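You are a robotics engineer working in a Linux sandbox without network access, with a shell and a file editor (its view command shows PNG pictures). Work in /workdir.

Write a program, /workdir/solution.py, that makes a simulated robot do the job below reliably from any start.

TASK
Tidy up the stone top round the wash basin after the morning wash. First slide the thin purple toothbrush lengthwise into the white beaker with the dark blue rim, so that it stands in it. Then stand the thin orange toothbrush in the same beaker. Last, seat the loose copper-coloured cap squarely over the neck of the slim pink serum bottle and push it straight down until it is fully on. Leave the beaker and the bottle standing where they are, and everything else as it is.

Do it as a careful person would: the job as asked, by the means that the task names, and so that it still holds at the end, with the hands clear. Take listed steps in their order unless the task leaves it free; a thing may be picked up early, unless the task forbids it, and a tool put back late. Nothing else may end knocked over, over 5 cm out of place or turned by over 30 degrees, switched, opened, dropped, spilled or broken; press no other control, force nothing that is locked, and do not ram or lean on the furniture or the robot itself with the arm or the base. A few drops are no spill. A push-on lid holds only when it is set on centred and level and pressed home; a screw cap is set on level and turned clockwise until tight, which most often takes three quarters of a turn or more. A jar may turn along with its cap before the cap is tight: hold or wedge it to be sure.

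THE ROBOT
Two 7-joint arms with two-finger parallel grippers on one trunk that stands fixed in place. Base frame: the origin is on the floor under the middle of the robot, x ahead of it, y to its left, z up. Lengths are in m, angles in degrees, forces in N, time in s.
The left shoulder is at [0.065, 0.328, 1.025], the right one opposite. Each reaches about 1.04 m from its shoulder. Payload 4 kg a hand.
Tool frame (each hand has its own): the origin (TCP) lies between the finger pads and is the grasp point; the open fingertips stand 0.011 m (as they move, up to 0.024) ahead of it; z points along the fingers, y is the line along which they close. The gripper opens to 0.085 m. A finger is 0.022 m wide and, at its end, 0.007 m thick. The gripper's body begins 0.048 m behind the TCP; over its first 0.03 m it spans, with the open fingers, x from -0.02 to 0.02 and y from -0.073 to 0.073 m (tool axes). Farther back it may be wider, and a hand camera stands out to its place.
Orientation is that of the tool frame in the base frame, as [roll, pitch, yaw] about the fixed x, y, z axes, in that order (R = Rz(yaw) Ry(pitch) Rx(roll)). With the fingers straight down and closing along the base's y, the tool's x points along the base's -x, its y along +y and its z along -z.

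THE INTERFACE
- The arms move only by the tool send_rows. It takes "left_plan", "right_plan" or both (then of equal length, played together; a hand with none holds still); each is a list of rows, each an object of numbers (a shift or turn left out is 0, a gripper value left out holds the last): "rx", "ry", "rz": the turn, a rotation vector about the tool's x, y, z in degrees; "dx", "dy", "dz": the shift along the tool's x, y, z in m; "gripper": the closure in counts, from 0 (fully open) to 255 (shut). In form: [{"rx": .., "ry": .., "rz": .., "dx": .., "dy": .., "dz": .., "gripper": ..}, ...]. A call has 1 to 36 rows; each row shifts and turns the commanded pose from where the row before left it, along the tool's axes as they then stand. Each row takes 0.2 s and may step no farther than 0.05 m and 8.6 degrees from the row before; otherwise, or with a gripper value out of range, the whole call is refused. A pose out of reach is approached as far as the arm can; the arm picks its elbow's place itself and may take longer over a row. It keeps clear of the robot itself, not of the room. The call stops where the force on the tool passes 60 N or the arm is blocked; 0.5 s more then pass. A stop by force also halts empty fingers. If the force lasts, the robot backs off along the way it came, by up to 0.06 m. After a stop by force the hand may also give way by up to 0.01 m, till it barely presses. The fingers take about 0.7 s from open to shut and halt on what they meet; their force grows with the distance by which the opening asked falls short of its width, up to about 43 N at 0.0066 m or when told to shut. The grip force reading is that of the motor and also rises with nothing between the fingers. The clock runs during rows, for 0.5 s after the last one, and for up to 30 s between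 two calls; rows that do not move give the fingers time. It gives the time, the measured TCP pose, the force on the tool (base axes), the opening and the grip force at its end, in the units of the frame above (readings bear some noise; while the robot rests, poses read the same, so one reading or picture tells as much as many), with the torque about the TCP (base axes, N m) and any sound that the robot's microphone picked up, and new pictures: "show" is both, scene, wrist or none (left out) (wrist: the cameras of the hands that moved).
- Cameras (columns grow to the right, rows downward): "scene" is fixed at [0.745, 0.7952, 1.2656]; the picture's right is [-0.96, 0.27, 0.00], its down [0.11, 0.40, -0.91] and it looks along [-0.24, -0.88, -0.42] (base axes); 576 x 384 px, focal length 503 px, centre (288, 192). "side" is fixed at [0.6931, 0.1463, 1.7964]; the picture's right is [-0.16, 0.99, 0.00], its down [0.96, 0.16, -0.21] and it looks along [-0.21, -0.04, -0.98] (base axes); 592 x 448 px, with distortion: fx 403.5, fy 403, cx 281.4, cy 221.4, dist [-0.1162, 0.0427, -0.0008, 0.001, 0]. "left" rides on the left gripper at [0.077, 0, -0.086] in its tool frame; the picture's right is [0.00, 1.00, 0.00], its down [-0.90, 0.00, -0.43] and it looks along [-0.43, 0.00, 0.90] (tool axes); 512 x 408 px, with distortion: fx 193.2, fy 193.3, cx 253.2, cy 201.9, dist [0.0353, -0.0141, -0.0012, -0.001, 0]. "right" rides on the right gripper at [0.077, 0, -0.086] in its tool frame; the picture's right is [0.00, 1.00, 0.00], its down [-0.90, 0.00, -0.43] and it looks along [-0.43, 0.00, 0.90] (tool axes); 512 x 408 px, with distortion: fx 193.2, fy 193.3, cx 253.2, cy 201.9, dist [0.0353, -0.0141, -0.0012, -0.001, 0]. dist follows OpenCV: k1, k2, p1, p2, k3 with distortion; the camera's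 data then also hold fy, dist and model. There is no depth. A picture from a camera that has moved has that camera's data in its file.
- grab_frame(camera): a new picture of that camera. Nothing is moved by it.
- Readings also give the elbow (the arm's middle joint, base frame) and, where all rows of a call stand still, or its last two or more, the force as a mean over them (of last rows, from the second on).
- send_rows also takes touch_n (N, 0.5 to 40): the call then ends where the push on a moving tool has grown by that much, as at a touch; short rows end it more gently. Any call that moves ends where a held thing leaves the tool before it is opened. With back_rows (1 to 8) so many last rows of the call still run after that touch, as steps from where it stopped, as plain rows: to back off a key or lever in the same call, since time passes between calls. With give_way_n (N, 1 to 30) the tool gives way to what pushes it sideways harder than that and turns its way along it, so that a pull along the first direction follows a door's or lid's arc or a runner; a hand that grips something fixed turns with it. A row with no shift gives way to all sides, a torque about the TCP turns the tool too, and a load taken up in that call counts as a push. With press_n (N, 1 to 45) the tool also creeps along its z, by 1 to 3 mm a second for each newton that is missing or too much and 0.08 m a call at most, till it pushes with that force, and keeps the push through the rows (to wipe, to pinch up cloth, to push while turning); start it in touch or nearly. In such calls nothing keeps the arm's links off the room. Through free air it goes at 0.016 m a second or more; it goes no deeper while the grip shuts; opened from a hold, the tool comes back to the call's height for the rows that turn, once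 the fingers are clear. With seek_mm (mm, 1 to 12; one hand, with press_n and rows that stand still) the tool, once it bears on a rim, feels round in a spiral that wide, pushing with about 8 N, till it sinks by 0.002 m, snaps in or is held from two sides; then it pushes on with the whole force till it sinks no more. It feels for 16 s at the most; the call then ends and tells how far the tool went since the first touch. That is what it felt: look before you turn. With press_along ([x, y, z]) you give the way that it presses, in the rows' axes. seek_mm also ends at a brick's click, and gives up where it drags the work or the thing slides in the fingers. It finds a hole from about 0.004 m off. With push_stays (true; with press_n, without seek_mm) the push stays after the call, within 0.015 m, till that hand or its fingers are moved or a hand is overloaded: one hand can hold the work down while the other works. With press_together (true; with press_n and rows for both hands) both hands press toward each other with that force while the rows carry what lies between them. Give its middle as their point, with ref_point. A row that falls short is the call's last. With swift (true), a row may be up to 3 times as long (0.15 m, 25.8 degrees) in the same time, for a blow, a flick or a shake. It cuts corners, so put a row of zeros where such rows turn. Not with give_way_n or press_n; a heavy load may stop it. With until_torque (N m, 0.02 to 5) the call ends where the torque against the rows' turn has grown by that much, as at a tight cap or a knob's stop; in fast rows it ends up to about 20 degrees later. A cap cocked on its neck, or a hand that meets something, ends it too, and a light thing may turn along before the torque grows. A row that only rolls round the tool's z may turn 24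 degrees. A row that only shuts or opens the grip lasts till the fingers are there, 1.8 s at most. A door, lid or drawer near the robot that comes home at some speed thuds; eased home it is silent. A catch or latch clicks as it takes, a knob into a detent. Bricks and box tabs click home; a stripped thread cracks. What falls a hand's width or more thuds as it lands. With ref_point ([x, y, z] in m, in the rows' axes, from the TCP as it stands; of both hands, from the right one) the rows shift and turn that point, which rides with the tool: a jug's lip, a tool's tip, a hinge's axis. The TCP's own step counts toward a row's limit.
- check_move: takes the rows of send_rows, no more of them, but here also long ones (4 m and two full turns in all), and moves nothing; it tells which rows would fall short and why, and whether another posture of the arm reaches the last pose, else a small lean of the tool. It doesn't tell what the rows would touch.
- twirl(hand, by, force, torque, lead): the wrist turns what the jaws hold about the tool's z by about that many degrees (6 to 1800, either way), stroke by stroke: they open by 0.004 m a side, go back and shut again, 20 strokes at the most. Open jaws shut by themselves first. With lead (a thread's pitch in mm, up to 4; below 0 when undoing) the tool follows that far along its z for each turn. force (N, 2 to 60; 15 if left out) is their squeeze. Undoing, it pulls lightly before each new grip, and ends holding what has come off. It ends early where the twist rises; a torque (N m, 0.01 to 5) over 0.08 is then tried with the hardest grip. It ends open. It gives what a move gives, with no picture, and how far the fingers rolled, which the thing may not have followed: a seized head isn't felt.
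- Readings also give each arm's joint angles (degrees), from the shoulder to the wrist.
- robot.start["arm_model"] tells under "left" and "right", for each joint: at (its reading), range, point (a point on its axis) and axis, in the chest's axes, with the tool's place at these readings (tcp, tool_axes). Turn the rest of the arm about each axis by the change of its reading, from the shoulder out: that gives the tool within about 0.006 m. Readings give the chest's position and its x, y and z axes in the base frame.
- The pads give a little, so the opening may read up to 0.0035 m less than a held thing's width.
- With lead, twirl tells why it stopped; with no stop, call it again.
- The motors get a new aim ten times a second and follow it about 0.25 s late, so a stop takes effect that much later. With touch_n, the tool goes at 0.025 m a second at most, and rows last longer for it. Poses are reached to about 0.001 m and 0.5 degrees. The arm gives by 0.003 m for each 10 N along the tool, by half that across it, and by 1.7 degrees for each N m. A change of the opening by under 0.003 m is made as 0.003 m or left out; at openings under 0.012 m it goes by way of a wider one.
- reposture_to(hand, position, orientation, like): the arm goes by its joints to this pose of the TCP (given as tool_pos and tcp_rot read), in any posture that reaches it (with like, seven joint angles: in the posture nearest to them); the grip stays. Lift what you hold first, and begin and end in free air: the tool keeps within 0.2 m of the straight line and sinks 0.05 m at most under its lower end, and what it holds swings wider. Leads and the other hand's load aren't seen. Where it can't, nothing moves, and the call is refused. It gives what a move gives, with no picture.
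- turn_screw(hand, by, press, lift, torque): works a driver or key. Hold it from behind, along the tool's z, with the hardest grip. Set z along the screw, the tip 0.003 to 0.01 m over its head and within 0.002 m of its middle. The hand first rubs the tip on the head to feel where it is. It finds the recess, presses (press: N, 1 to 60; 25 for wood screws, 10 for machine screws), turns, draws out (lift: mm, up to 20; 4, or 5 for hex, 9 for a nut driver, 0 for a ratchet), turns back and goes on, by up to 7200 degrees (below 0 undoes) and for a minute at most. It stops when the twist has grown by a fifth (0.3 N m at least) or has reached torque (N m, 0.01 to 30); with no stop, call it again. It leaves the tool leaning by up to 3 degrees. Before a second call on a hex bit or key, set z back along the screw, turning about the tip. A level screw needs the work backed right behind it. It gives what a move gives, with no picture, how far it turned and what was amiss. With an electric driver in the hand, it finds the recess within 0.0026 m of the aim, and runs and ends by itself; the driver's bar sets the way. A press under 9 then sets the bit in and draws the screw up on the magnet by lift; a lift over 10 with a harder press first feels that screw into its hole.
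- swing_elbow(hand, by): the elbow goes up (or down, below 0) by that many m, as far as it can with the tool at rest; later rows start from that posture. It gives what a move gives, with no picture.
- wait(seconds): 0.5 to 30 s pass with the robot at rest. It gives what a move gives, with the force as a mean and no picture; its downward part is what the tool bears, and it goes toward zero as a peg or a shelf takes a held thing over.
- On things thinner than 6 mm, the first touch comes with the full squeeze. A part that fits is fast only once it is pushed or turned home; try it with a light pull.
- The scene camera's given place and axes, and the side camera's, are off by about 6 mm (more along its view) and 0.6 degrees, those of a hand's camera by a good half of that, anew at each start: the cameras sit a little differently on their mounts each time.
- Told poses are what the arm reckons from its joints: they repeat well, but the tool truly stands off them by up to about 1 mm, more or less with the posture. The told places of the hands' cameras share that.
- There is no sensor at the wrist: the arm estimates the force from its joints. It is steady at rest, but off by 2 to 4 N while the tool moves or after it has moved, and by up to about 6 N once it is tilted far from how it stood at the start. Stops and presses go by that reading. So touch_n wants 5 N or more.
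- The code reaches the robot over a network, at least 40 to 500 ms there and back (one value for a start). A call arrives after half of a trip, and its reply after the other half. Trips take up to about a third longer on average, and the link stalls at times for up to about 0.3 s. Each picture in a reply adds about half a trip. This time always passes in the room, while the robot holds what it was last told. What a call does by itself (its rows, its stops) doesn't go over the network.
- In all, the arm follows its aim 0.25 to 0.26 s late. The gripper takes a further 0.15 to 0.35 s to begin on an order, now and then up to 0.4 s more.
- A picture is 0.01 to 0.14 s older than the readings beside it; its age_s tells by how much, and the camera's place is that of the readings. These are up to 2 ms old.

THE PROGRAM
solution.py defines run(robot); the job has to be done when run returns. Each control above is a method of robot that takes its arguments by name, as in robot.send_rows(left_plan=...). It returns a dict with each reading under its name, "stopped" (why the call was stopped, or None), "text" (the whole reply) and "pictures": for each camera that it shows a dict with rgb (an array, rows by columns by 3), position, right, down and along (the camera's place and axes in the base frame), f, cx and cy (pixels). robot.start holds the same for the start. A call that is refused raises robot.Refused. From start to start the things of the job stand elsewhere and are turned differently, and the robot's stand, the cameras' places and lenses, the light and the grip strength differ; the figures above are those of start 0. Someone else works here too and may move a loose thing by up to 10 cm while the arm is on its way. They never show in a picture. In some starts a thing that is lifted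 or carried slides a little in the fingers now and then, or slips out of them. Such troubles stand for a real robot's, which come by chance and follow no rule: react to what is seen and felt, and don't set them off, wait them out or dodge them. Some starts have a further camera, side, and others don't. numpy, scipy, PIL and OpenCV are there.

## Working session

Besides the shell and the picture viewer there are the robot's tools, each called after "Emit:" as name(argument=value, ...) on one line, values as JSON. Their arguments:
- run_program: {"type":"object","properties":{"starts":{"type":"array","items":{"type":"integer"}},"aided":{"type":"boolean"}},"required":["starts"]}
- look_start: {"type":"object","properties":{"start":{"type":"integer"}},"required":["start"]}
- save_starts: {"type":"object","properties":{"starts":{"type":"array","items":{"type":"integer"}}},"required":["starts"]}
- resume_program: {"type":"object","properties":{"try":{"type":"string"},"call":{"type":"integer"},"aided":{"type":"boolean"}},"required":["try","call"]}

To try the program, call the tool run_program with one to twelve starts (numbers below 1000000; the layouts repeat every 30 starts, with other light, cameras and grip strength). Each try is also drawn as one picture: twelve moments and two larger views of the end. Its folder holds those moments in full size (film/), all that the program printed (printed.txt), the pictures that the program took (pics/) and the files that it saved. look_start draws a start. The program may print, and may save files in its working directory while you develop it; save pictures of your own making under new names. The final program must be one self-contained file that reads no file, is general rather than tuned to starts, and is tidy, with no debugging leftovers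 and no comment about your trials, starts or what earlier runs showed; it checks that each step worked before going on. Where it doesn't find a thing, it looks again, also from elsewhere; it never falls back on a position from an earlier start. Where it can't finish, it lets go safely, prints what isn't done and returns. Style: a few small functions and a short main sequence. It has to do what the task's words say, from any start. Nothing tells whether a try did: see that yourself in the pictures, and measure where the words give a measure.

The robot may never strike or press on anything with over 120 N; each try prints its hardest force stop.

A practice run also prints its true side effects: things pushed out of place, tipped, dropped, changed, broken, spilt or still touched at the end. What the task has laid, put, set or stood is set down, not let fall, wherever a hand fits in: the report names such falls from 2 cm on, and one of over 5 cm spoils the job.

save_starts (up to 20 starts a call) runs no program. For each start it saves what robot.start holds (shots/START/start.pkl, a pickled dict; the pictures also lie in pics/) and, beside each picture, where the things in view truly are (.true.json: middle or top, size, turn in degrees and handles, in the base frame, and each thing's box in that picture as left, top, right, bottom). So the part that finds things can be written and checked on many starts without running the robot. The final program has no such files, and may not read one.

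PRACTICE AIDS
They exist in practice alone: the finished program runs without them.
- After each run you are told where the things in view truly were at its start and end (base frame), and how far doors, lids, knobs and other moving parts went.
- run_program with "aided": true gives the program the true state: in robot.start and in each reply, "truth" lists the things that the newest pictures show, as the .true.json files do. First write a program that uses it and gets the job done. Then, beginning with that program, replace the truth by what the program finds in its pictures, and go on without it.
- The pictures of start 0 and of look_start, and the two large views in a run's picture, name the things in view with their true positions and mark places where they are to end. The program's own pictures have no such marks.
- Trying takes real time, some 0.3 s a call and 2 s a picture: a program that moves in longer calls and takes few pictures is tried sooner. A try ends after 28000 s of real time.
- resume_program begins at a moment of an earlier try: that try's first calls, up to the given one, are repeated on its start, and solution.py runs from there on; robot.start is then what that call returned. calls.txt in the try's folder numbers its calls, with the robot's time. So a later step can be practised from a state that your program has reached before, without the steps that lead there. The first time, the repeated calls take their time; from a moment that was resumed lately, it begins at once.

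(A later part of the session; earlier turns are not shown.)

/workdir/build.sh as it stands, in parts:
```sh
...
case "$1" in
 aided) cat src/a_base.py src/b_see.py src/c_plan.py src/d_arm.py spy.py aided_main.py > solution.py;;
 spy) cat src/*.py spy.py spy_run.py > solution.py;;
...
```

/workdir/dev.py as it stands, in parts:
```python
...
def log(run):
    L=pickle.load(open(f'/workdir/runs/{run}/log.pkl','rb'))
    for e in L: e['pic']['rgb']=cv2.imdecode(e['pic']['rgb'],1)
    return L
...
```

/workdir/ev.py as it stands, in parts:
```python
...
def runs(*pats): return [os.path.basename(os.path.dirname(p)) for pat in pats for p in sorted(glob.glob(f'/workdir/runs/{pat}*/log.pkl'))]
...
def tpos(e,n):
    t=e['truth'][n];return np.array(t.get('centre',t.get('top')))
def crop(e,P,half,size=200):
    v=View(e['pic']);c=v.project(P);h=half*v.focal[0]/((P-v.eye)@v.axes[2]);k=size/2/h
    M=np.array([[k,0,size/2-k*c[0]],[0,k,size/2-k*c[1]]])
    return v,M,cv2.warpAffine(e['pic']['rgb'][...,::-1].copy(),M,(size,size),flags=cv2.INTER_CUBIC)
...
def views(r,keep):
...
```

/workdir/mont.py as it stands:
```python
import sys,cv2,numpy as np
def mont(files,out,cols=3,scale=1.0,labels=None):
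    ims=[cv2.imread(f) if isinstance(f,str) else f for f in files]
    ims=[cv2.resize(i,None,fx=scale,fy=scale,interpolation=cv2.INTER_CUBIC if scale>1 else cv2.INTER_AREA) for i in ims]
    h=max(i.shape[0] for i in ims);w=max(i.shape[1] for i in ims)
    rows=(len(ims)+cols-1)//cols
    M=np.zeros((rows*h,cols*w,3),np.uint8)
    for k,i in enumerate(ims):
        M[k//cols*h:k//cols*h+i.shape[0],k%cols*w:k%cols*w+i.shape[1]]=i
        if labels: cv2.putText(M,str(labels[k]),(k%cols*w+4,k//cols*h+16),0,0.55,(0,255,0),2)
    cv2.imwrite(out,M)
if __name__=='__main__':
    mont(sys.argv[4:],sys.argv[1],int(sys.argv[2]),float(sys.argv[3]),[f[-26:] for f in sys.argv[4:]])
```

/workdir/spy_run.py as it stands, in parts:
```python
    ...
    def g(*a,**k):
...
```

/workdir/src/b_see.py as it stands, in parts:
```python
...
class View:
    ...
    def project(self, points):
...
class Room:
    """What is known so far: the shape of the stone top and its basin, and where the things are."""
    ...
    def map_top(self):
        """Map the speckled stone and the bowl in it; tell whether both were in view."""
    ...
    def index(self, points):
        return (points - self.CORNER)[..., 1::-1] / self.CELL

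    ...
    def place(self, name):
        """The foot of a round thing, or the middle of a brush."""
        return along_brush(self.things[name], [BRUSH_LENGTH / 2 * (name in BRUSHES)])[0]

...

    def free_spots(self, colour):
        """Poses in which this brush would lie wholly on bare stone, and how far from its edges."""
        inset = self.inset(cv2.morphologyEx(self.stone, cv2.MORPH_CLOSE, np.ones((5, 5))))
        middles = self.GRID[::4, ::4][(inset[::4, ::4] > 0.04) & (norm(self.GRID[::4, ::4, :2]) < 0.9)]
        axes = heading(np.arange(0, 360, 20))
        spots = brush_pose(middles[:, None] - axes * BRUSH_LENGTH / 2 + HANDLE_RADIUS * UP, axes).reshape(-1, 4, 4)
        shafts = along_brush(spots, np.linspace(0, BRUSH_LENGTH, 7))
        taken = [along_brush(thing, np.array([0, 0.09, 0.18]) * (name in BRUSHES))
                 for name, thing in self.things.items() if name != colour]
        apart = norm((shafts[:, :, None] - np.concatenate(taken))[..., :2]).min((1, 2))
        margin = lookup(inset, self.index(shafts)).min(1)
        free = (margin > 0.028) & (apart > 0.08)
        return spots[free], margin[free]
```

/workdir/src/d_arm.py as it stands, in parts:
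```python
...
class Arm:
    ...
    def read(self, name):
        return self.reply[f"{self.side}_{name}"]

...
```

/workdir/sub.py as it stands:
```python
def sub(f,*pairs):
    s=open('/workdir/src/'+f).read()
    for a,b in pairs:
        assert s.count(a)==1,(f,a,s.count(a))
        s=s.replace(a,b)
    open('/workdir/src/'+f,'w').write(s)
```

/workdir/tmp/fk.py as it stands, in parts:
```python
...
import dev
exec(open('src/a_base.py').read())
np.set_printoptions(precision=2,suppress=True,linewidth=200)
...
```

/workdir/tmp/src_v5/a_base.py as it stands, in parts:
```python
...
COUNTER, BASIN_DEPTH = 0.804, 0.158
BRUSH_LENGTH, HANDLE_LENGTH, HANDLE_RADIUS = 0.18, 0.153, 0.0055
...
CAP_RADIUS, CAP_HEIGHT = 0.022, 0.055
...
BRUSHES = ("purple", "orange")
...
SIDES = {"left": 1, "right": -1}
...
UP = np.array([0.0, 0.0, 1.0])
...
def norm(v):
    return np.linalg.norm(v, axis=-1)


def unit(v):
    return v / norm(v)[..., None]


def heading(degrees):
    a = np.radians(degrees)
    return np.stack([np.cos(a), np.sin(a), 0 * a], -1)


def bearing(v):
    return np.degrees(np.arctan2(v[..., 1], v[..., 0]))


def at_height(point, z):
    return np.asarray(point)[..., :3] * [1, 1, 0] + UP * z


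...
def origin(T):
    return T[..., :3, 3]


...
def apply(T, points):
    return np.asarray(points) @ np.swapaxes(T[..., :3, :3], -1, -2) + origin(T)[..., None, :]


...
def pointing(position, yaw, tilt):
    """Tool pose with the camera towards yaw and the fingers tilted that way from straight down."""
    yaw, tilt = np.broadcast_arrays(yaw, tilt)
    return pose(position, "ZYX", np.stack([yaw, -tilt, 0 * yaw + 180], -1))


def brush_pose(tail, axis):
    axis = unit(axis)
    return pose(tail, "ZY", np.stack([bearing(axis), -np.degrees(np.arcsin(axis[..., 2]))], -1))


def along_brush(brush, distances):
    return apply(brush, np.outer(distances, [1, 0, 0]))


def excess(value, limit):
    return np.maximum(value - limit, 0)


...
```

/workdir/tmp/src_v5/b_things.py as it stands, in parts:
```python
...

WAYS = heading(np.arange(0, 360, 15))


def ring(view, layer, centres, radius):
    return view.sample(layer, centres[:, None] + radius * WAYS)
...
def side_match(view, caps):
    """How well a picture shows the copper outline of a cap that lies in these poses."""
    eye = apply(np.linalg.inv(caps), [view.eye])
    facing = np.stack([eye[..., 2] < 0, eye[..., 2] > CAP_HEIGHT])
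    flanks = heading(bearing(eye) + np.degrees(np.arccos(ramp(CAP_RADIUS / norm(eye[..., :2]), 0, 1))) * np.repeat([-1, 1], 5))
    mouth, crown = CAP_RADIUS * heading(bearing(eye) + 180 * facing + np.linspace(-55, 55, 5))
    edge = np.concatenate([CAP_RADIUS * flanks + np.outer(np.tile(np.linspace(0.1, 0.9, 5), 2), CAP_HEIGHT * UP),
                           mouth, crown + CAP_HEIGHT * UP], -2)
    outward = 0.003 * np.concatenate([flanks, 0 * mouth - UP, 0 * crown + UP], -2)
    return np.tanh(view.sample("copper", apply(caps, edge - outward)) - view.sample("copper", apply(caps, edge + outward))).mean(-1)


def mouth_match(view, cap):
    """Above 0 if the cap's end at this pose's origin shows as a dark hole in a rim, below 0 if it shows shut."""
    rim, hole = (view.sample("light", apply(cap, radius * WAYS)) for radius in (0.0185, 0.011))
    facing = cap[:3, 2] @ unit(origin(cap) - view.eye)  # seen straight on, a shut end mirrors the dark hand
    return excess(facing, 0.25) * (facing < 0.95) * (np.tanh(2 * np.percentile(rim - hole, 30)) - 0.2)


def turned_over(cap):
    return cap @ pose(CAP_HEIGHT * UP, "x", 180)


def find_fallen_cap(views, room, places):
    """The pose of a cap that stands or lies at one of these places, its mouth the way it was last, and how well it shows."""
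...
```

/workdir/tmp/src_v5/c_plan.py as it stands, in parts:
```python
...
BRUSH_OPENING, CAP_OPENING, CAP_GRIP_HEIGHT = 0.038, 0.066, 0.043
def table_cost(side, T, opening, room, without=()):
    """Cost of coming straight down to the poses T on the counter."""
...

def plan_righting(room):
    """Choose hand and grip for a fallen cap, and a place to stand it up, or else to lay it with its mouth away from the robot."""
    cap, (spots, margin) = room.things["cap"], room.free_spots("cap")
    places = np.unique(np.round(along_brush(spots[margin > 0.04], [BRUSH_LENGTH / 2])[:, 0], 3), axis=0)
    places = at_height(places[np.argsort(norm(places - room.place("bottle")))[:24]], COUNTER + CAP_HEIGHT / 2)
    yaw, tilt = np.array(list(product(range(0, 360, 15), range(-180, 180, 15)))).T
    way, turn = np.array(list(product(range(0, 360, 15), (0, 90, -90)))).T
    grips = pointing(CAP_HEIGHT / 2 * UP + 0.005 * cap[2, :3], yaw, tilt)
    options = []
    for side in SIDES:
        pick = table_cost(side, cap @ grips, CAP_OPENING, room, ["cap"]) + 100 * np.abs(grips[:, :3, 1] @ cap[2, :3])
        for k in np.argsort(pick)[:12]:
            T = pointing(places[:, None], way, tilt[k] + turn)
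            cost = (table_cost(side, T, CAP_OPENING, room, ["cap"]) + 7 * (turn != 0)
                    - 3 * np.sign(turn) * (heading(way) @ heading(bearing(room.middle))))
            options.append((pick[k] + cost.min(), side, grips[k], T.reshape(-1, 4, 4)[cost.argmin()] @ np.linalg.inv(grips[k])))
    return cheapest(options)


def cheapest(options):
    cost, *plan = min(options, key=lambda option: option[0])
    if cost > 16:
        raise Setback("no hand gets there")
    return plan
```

View /workdir/tmp/a.png

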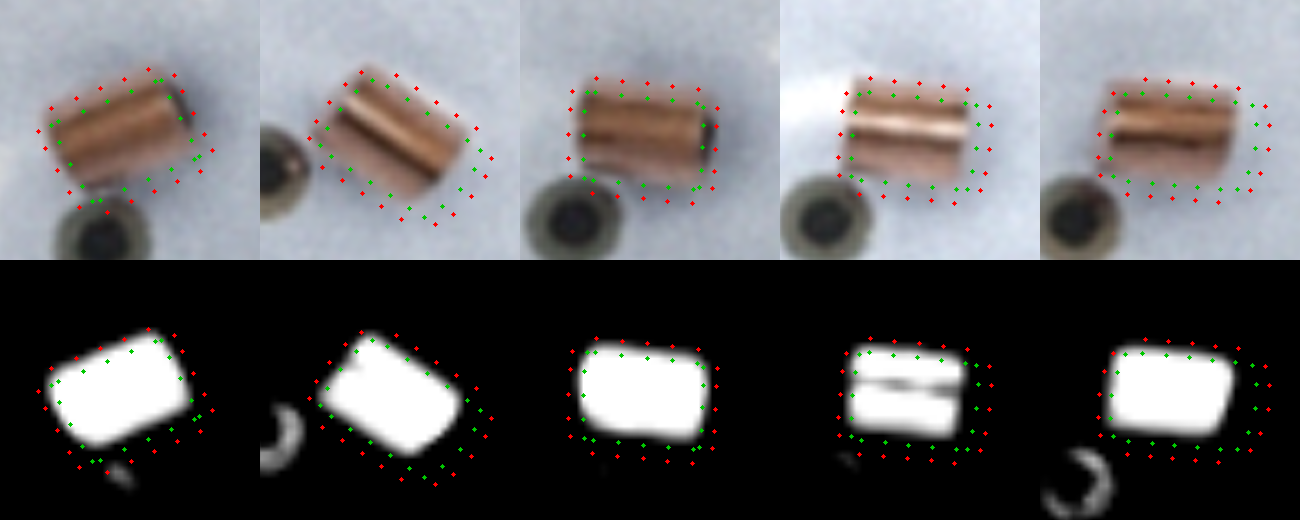

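```bash
cd /workdir && python3 - <<'E'
from sub import sub
sub('b_things.py',
("""    outward = 0.003 * np.concatenate([flanks, 0 * mouth - UP, 0 * crown + UP], -2)
""","""    outward = np.concatenate([flanks, 0 * mouth - UP, 0 * crown + UP], -2) * 2.3 * norm(eye)[..., None] / view.focal[0]
"""))
E
cat > tmp/c5.py <<'E'
exec(open('ev.py').read())
np.set_printoptions(precision=2)
ims=[];labs=[]
for r in runs('021','022','023','024'):
    L=dev.log(r);V=views(r,lambda e:e['tag'].startswith('survey'))
    room=Room({e['cam']:e['pic'] for e in L[:4]});room.views+=[v for e,v in V][:3];room.map_top()
    groups=[];
    for e,v in V:
        if not groups or e['t']-groups[-1][-1][0]['t']>25 or len(groups[-1])>=7: groups.append([])
        groups[-1].append((e,v))
    last=None
    for S in groups[1:]:
        if len(S)<5: continue
        e=S[-1][0];P=tpos(e,'cap')
        if last is not None and norm(P-last)<0.003: continue
        last=P
        vs=[v for e,v in S[:5]]
        f,q=find_fallen_cap(vs,room,room.top);c=apply(f,[[0,0,.0275]])[0]
        print(r,round(e['t']),len(S),round(q,2),(c-P)*1000,f[:3,2],e['truth']['cap'].get('tilt'),e['truth']['cap']['yaw'],round(e['t']-e['truth']['cap']['t']))
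        e,v=S[-1];_,M,im=crop(e,c,0.08,200)
        for z in (0,CAP_HEIGHT):
            uv=v.project(apply(f,CAP_RADIUS*WAYS+z*UP))@M[:,:2].T+M[:,2];cv2.polylines(im,[np.int32(uv)],True,(0,255,0),1)
        ims.append(im);labs.append(r[1:3]+r[9:]+f' {q:.2f}')
mont(ims,'tmp/a.png',7,1,labs)
E
python3 tmp/c5.py
```

```text
Traceback (most recent call last):
  File "/workdir/tmp/c5.py", line 6, in <module>
    room=Room({e['cam']:e['pic'] for e in L[:4]});room.views+=[v for e,v in V][:3];room.map_top()
  File "<string>", line 286, in __init__
KeyError: 'scene'
```

View /workdir/tmp/a.png

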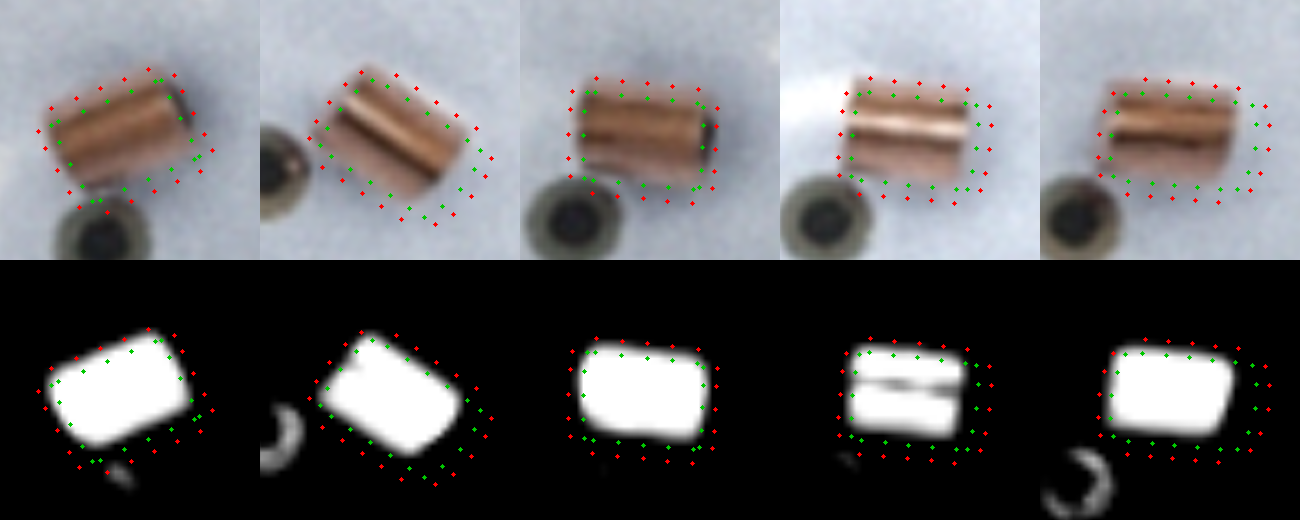

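```bash
cd /workdir && sed -i "s/runs('021','022','023','024')/runs('023','024')/" tmp/c5.py && python3 tmp/c5.py
```

```text
023_start19 76 5 0.72 [ 3.75  5.75 -5.  ] [0.28 0.96 0.  ] 0 -69.0 0
023_start19 186 5 0.75 [2.25 1.5  0.  ] [0.05 1.   0.  ] 90 -3.0 0
023_start19 343 5 0.73 [ 7.25  3.75 -5.  ] [0.73 0.69 0.  ] 0 -88.0 0
023_start2 67 5 0.76 [0.25 6.   0.  ] [0.54 0.84 0.  ] 90 -32.0 0
023_start2 303 5 0.7 [ 7.75  1.75 -5.  ] [-0.85  0.53  0.  ] 180 95.0 3
023_start24 66 5 0.58 [ 7.5   4.75 -5.  ] [0.66 0.75 0.  ] 180 175.0 0
023_start24 258 5 0.74 [ 8.75 -1.75 -5.  ] [0.97 0.25 0.  ] 0 33.0 0
023_start24 320 5 0.76 [ 3.75 -3.75  0.  ] [-0.94  0.34  0.  ] 90 73.0 0
023_start24 501 5 0.74 [12.   -2.75 -5.  ] [1.  0.1 0. ] 180 -98.0 0
023_start7 86 5 0.76 [2.   3.75 0.  ] [0.63 0.78 0.  ] 90 -41.0 0
023_start7 150 5 0.67 [2.25 4.   0.5 ] [0. 0. 1.] 180 15.0 0
023_start7 258 5 0.49 [ 318.75 -583.75   -8.  ] [0.18 0.98 0.  ] 90 -105.0 38
024_start19 121 7 0.71 [ 2.25  4.75 -5.  ] [0.17 0.99 0.  ] 0 -92.0 0
024_start19 191 7 0.75 [1.25 1.75 0.  ] [-0.16  0.99  0.  ] 90 9.0 0
024_start2 103 7 0.76 [-0.75  4.    0.  ] [0.7  0.71 0.  ] 90 -46.0 0
024_start2 190 5 0.56 [ 27.    22.25 -10.2 ] [0. 0. 1.] 162 -131.0 17
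024_start2 241 5 0.53 [-0.75  2.75 -0.16] [0. 0. 1.] 180 -143.0 31
024_start24 93 7 0.75 [ 5.  -0.5  0. ] [0.32 0.95 0.  ] 90 -18.0 0
024_start7 111 7 0.76 [1.   3.25 0.  ] [0.63 0.78 0.  ] 90 -40.0 0
024_start7 230 7 0.71 [ 4.75 -3.5  -5.  ] [-0.22  0.97  0.  ] 0 -20.0 0
024_start7 311 7 0.64 [59.   -4.25 -4.13] [0.38 0.92 0.  ] 104 -36.0 37
```

View /workdir/tmp/a.png

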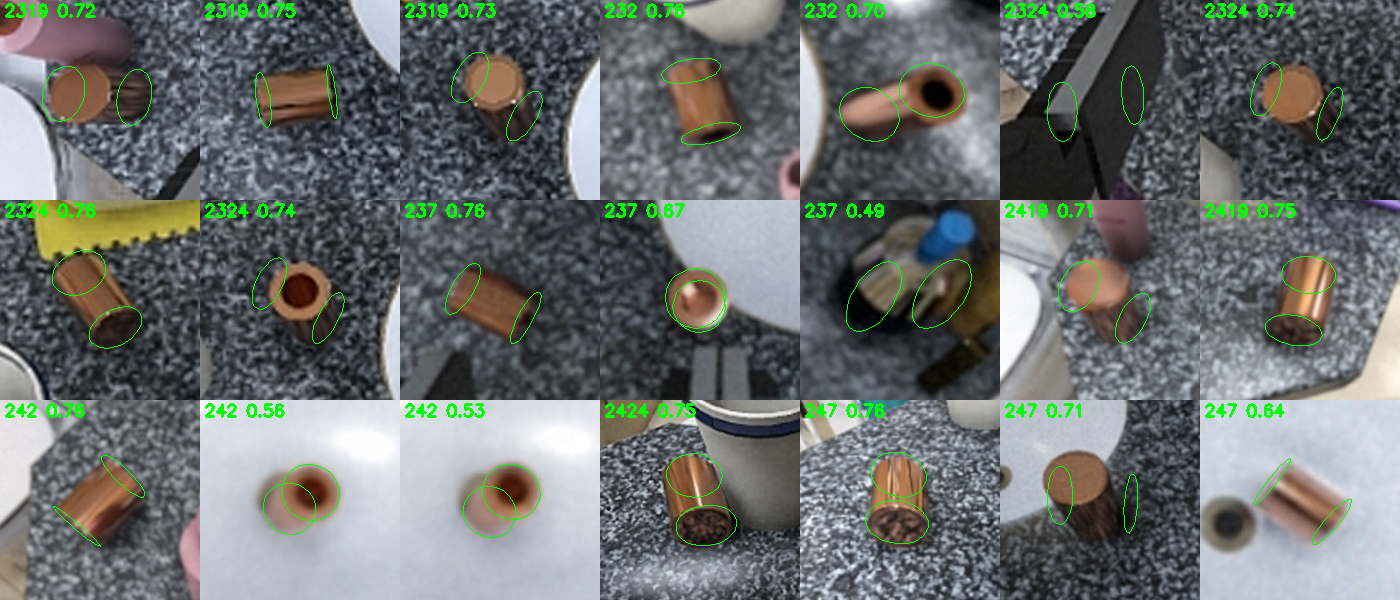

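```bash
cd /workdir && python3 - <<'E'
from sub import sub
sub('b_things.py',
("""    outward = np.concatenate([flanks, 0 * mouth - UP, 0 * crown + UP], -2) * 2.3 * norm(eye)[..., None] / view.focal[0]
""","""    blur = np.where(caps[..., 2:3, 3:] < COUNTER, 0.006, 0.003)  # in the white basin its edges look pale
    outward = blur * np.concatenate([flanks, 0 * mouth - UP, 0 * crown + UP], -2)
"""))
E
python3 tmp/c5.py
```

```text
023_start19 76 5 0.58 [ 1.75 -1.    0.5 ] [0. 0. 1.] 0 -69.0 0
023_start19 186 5 0.68 [2.25 2.   0.  ] [0.07 1.   0.  ] 90 -3.0 0
023_start19 343 5 0.59 [2.25 0.5  0.5 ] [0. 0. 1.] 0 -88.0 0
023_start2 67 5 0.6 [1.5 6.5 0. ] [0.54 0.84 0.  ] 90 -32.0 0
023_start2 303 5 0.58 [1.5  2.25 0.5 ] [0. 0. 1.] 180 95.0 3
023_start24 66 5 0.62 [3.5  0.25 0.5 ] [0. 0. 1.] 180 175.0 0
023_start24 258 5 0.66 [ 3.25 -1.75  0.5 ] [0. 0. 1.] 0 33.0 0
023_start24 320 5 0.66 [ 4.5  -3.75  0.  ] [-0.95  0.33  0.  ] 90 73.0 0
023_start24 501 5 0.63 [ 3.  -3.   0.5] [0. 0. 1.] 180 -98.0 0
023_start7 86 5 0.66 [1.75 4.   0.  ] [0.64 0.77 0.  ] 90 -41.0 0
023_start7 150 5 0.67 [2.25 4.   0.5 ] [0. 0. 1.] 180 15.0 0
023_start7 258 5 0.3 [ 318.75 -589.5    -8.  ] [-0.11  0.99  0.  ] 90 -105.0 38
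024_start19 121 7 0.58 [ 1.75 -0.5   0.5 ] [0. 0. 1.] 0 -92.0 0
024_start19 191 7 0.67 [1.5 1.  0. ] [-0.17  0.99  0.  ] 90 9.0 0
024_start2 103 7 0.72 [-0.5   4.75  0.  ] [0.72 0.69 0.  ] 90 -46.0 0
024_start2 190 5 0.56 [ 27.    22.25 -10.2 ] [0. 0. 1.] 162 -131.0 17
024_start2 241 5 0.53 [-0.75  2.75 -0.16] [0. 0. 1.] 180 -143.0 31
024_start24 93 7 0.66 [ 4.75 -1.    0.  ] [0.25 0.97 0.  ] 90 -18.0 0
024_start7 111 7 0.7 [1.5 3.5 0. ] [0.63 0.78 0.  ] 90 -40.0 0
024_start7 230 7 0.6 [2.25 2.25 0.5 ] [0. 0. 1.] 0 -20.0 0
024_start7 311 7 0.56 [58.75 -4.25 -4.16] [0.37 0.93 0.  ] 104 -36.0 37
```

```bash
cd /workdir && grep -E "FALLEN|STATE" runs/024_start*/trace.txt | cut -c1-170 | head -40; cat > tmp/c6.py <<'E'
exec(open('ev.py').read())
np.set_printoptions(precision=2)
ims=[];labs=[]
for r,t0,t1 in (("024_start2",90,104),("024_start19",178,192),("024_start7",98,112),("024_start24",80,94)):
    L=dev.log(r);V=views(r,lambda e:e['tag'].startswith('survey'))
    room=Room({e['cam']:e['pic'] for e in L[:4]});room.views+=[v for e,v in V][:3];room.map_top()
    S=[(e,v) for e,v in V if e['t']<=t1][-7:]
    f,q=find_fallen_cap([v for e,v in S],room,room.top);c=apply(f,[[0,0,.0275]])[0]
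    for e,v in S[-2:]:
        print(r,e['t'],[ (round(float(g[:3,2]@unit(origin(g)-v.eye)),2),round(float(mouth_match(v,g)),2)) for g in (f,turned_over(f))],e['read'][e['cam']+'_tcp_rot'])
        _,M,im=crop(e,c,0.07,300)
        for z in (0,CAP_HEIGHT):
            uv=v.project(apply(f,CAP_RADIUS*WAYS+z*UP))@M[:,:2].T+M[:,2];cv2.polylines(im,[np.int32(uv)],True,(0,255,0) if z else (0,0,255),1)
        ims.append(im);labs.append(r[4:])
mont(ims,'tmp/a.png',4,1,labs)
E
python3 tmp/c6.py
```

```text
runs/024_start19/trace.txt:FALLEN [0. 0. 1.] mouth [[0.07, 0.1, 0.07, -0.0, 0.07]] true -92.0 0
runs/024_start19/trace.txt:FALLEN [0. 0. 1.] mouth [[0.07, 0.12, 0.07, 0.03, 0.09, 0.02, 0.38]] true -92.0 0
runs/024_start19/trace.txt:STATE [0. 0. 1.] true -92.0 0
runs/024_start19/trace.txt:FALLEN [0. 0. 1.] mouth [[-0.24]] true -92.0 0
runs/024_start19/trace.txt:FALLEN [0. 0. 1.] mouth [[0.02]] true -92.0 0
runs/024_start19/trace.txt:FALLEN [-0.17  0.99  0.  ] mouth [[-0.13, 0.06, 0.31, 0.2, 0.02]] true 9.0 90
runs/024_start19/trace.txt:FALLEN [-0.15  0.99  0.  ] mouth [[-0.13, 0.06, 0.32, 0.2, 0.02, 0.01, 0.03]] true 9.0 90
runs/024_start19/trace.txt:STATE [-0.15  0.99  0.  ] true 9.0 90
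runs/024_start19/trace.txt:FALLEN [-0.12  0.99  0.  ] mouth [[0.2]] true 9.0 90
runs/024_start19/trace.txt:FALLEN [-0.24  0.97  0.  ] mouth [[0.42]] true 9.0 90
runs/024_start19/trace.txt:FALLEN [0. 0. 1.] mouth [[-0.31]] true -66.0 0
runs/024_start19/trace.txt:FALLEN [0. 0. 1.] mouth [[-0.23]] true -66.0 0
runs/024_start2/trace.txt:FALLEN [0.72 0.69 0.  ] mouth [[0.0, 0.0, 0.0, 0.0, 0.0]] true -46.0 90
runs/024_start2/trace.txt:FALLEN [0.71 0.7  0.  ] mouth [[0.0, 0.0, 0.0, 0.0, 0.0, 0.0, 0.0]] true -46.0 90
runs/024_start2/trace.txt:STATE [0.71 0.7  0.  ] true -46.0 90
runs/024_start2/trace.txt:FALLEN [0.74 0.68 0.  ] mouth [[-0.15]] true -46.0 90
runs/024_start2/trace.txt:FALLEN [0.76 0.65 0.  ] mouth [[-0.34]] true -46.0 90
runs/024_start2/trace.txt:FALLEN [0. 0. 1.] mouth [[0.0]] true -160.0 180
runs/024_start2/trace.txt:FALLEN [0. 0. 1.] mouth [[0.0]] true -160.0 180
runs/024_start2/trace.txt:FALLEN [0. 0. 1.] mouth [[0.0, -0.54, -0.55, 0.0, -0.53]] true -131.0 162
runs/024_start2/trace.txt:FALLEN [0. 0. 1.] mouth [[-0.54, -0.53, -0.54, 0.0, -0.51]] true -143.0 180
runs/024_start2/trace.txt:FALLEN [0. 0. 1.] mouth [[0.0, -0.53, -0.54, 0.0, -0.52]] true -143.0 180
runs/024_start2/trace.txt:FALLEN [0. 0. 1.] mouth [[0.0, -0.54, 0.0, 0.0, -0.53]] true -143.0 180
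runs/024_start2/trace.txt:FALLEN [0. 0. 1.] mouth [[-0.54, -0.53, -0.54, 0.0, -0.51]] true -143.0 180
runs/024_start2/trace.txt:FALLEN [0. 0. 1.] mouth [[0.0, -0.53, -0.54, 0.0, -0.52]] true -143.0 180
runs/024_start2/trace.txt:FALLEN [0. 0. 1.] mouth [[0.0, -0.54, 0.0, 0.0, -0.52]] true -143.0 180
runs/024_start2/trace.txt:FALLEN [0. 0. 1.] mouth [[-0.54, -0.53, -0.54, 0.0, -0.51]] true -143.0 180
runs/024_start24/trace.txt:FALLEN [0.25 0.97 0.  ] mouth [[-0.05, 0.0, -0.09, -0.03, 0.0]] true -18.0 90
runs/024_start24/trace.txt:FALLEN [0.27 0.96 0.  ] mouth [[-0.05, -0.0, -0.09, -0.03, 0.0, -0.23, -0.18]] true -18.0 90
runs/024_start24/trace.txt:STATE [-0.27 -0.96 -0.  ] true -18.0 90
runs/024_start24/trace.txt:FALLEN [-0.32 -0.95 -0.  ] mouth [[0.08, -0.0, 0.08, 0.06, -0.0]] true -18.0 90
runs/024_start24/trace.txt:FALLEN [-0.28 -0.96 -0.  ] mouth [[0.08, -0.0, 0.11, 0.06, -0.0, 0.21, 0.26]] true -18.0 90
runs/024_start24/trace.txt:STATE [-0.28 -0.96 -0.  ] true -18.0 90
runs/024_start24/trace.txt:FALLEN [-0.3  -0.95 -0.  ] mouth [[0.09, 0.0, 0.09, 0.02, 0.0]] true -18.0 90
runs/024_start24/trace.txt:FALLEN [-0.26 -0.97 -0.  ] mouth [[0.09, 0.0, 0.1, 0.04, 0.0, 0.27, 0.27]] true -18.0 90
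runs/024_start24/trace.txt:STATE [-0.26 -0.97 -0.  ] true -18.0 90
runs/024_start24/trace.txt:FALLEN [-0.3  -0.95 -0.  ] mouth [[0.06, 0.0, 0.11, 0.03, 0.0]] true -18.0 90
runs/024_start24/trace.txt:FALLEN [-0.27 -0.96 -0.  ] mouth [[0.06, -0.0, 0.1, 0.02, -0.0, 0.27, 0.28]] true -18.0 90
runs/024_start24/trace.txt:STATE [-0.27 -0.96 -0.  ] true -18.0 90
runs/024_start24/trace.txt:FALLEN [-0.3  -0.95 -0.  ] mouth [[0.08, -0.0, 0.09, 0.08, -0.0]] true -18.0 90
024_start2 88.6 [(0.09, -0.0), (-0.29, -0.0)] [-180.0, -40.3, 7.5]
024_start2 103.1 [(0.1, -0.0), (-0.27, -0.0)] [-179.6, -40.2, 82.5]
024_start19 188.4 [(-0.62, -0.0), (0.47, -0.01)] [-179.8, -44.8, -78.6]
024_start19 190.6 [(-0.66, -0.0), (0.52, -0.03)] [179.9, -45.0, -62.9]
024_start7 109.0 [(0.6, -0.15), (-0.71, -0.0)] [-179.7, -50.1, 27.1]
024_start7 111.4 [(0.7, -0.14), (-0.79, -0.0)] [-179.4, -59.9, 42.0]
024_start24 91.1 [(0.67, -0.23), (-0.77, -0.0)] [-179.4, -54.7, 52.7]
024_start24 92.8 [(0.66, -0.18), (-0.76, -0.0)] [179.9, -54.8, 53.3]
```

View /workdir/tmp/a.png

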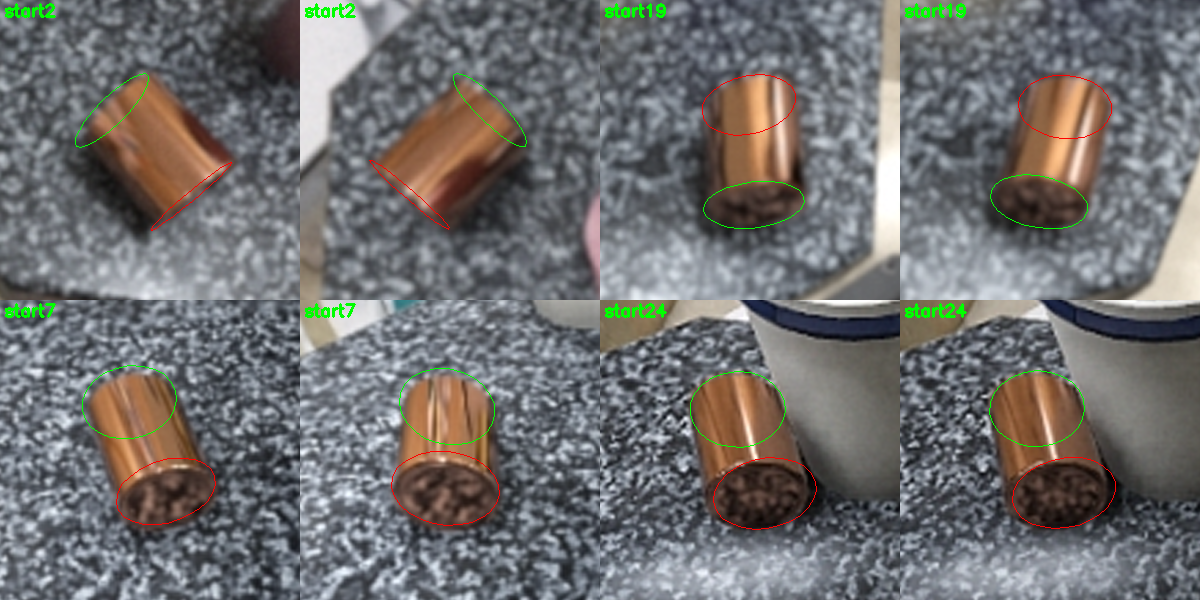

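```bash
cd /workdir && python3 - <<'E'
from sub import sub
sub('b_see.py',
('''    def free_spots(self, colour):
        """Poses in which this brush would lie wholly on bare stone, and how far from its edges."""
''','''    def free_spots(self, name):
        """Poses in which a brush, or the cap's middle, would be wholly on bare stone, and how far from its edges."""
        length, axes = (BRUSH_LENGTH, heading(np.arange(0, 360, 20))) if name in BRUSHES else (0, WAYS[:1])
'''),
('''        axes = heading(np.arange(0, 360, 20))
        spots = brush_pose(middles[:, None] - axes * BRUSH_LENGTH / 2 + HANDLE_RADIUS * UP, axes).reshape(-1, 4, 4)
        shafts = along_brush(spots, np.linspace(0, BRUSH_LENGTH, 7))
        taken = [along_brush(thing, np.array([0, 0.09, 0.18]) * (name in BRUSHES))
                 for name, thing in self.things.items() if name != colour]
''','''        spots = brush_pose(middles[:, None] - axes * length / 2 + HANDLE_RADIUS * UP, axes).reshape(-1, 4, 4)
        shafts = along_brush(spots, np.linspace(0, length, 7))
        taken = [along_brush(thing, np.array([0, 0.09, 0.18]) * (other in BRUSHES))
                 for other, thing in self.things.items() if other != name]
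'''))
sub('b_things.py',('''WAYS = heading(np.arange(0, 360, 15))


''',''))
sub('a_base.py',('''def bearing(v):''','''WAYS = heading(np.arange(0, 360, 15))


def bearing(v):'''))
s=open('src/c_plan.py').read()
a=s.index('def plan_righting');b=s.index('def cheapest')
s=s[:a]+'''def plan_righting(room):
    """Choose hand and grip for a fallen cap, and a place to stand it up, or else to lay it where that can be done next."""
    cap, (spots, margin) = room.things["cap"], room.free_spots("cap")
    order = np.argsort(norm(origin(spots) - room.place("bottle")) + 5 * excess(0.07, margin))
    places = at_height(origin(spots[order[:24]]), COUNTER + CAP_HEIGHT / 2)
    middle = apply(cap, [CAP_HEIGHT / 2 * UP])[0]
    yaw, tilt = np.array(list(product(range(0, 360, 15), range(-60, 76, 15)))).T
    picks = pointing(middle + 0.005 * UP, bearing(cap[:3, 2]) + yaw, tilt)
    lengthwise = np.abs(picks[:, :3, 1] @ cap[:3, 2])
    way, turn = np.array(list(product(range(0, 360, 15), (0, 90, -90)))).T
    options = []
    for side in SIDES:
        pick = table_cost(side, picks, CAP_OPENING, room, ["cap"]) + 100 * np.minimum(lengthwise, 10 * (1 - lengthwise))
        for k in np.argsort(pick)[:16]:
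            grip = np.linalg.inv(cap) @ picks[k]
            T = pointing(places[:, None], way, tilt[k] + turn)
            upwards = (T @ np.linalg.inv(grip))[..., :3, 2]
            cost = (table_cost(side, T, CAP_OPENING, room, ["cap"]) + 7 * (1 - upwards[..., 2])
                    + 3 * upwards @ heading(bearing(room.middle)))
            options.append((pick[k] + cost.min(), side, grip, T.reshape(-1, 4, 4)[cost.argmin()] @ np.linalg.inv(grip)))
    return cheapest(options)


'''+s[b:]
open('tmp/c_plan_try.py','w').write(s)
E
git -C /workdir status >/dev/null 2>&1; sed -n '/^def plan_righting/,/^def cheapest/p' src/c_plan.py
```

```text
def plan_righting(room):
    """Choose hand and grip for a fallen cap, and a place to stand it up, or else to lay it with its mouth away from the robot."""
    cap, (spots, margin) = room.things["cap"], room.free_spots("cap")
    places = np.unique(np.round(along_brush(spots[margin > 0.04], [BRUSH_LENGTH / 2])[:, 0], 3), axis=0)
    places = at_height(places[np.argsort(norm(places - room.place("bottle")))[:24]], COUNTER + CAP_HEIGHT / 2)
    yaw, tilt = np.array(list(product(range(0, 360, 15), range(-180, 180, 15)))).T
    way, turn = np.array(list(product(range(0, 360, 15), (0, 90, -90)))).T
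    grips = pointing(CAP_HEIGHT / 2 * UP + 0.005 * cap[2, :3], yaw, tilt)
    options = []
    for side in SIDES:
        pick = table_cost(side, cap @ grips, CAP_OPENING, room, ["cap"]) + 100 * np.abs(grips[:, :3, 1] @ cap[2, :3])
        for k in np.argsort(pick)[:12]:
            T = pointing(places[:, None], way, tilt[k] + turn)
            cost = (table_cost(side, T, CAP_OPENING, room, ["cap"]) + 7 * (turn != 0)
                    - 3 * np.sign(turn) * (heading(way) @ heading(bearing(room.middle))))
            options.append((pick[k] + cost.min(), side, grips[k], T.reshape(-1, 4, 4)[cost.argmin()] @ np.linalg.inv(grips[k])))
    return cheapest(options)


def cheapest(options):
```

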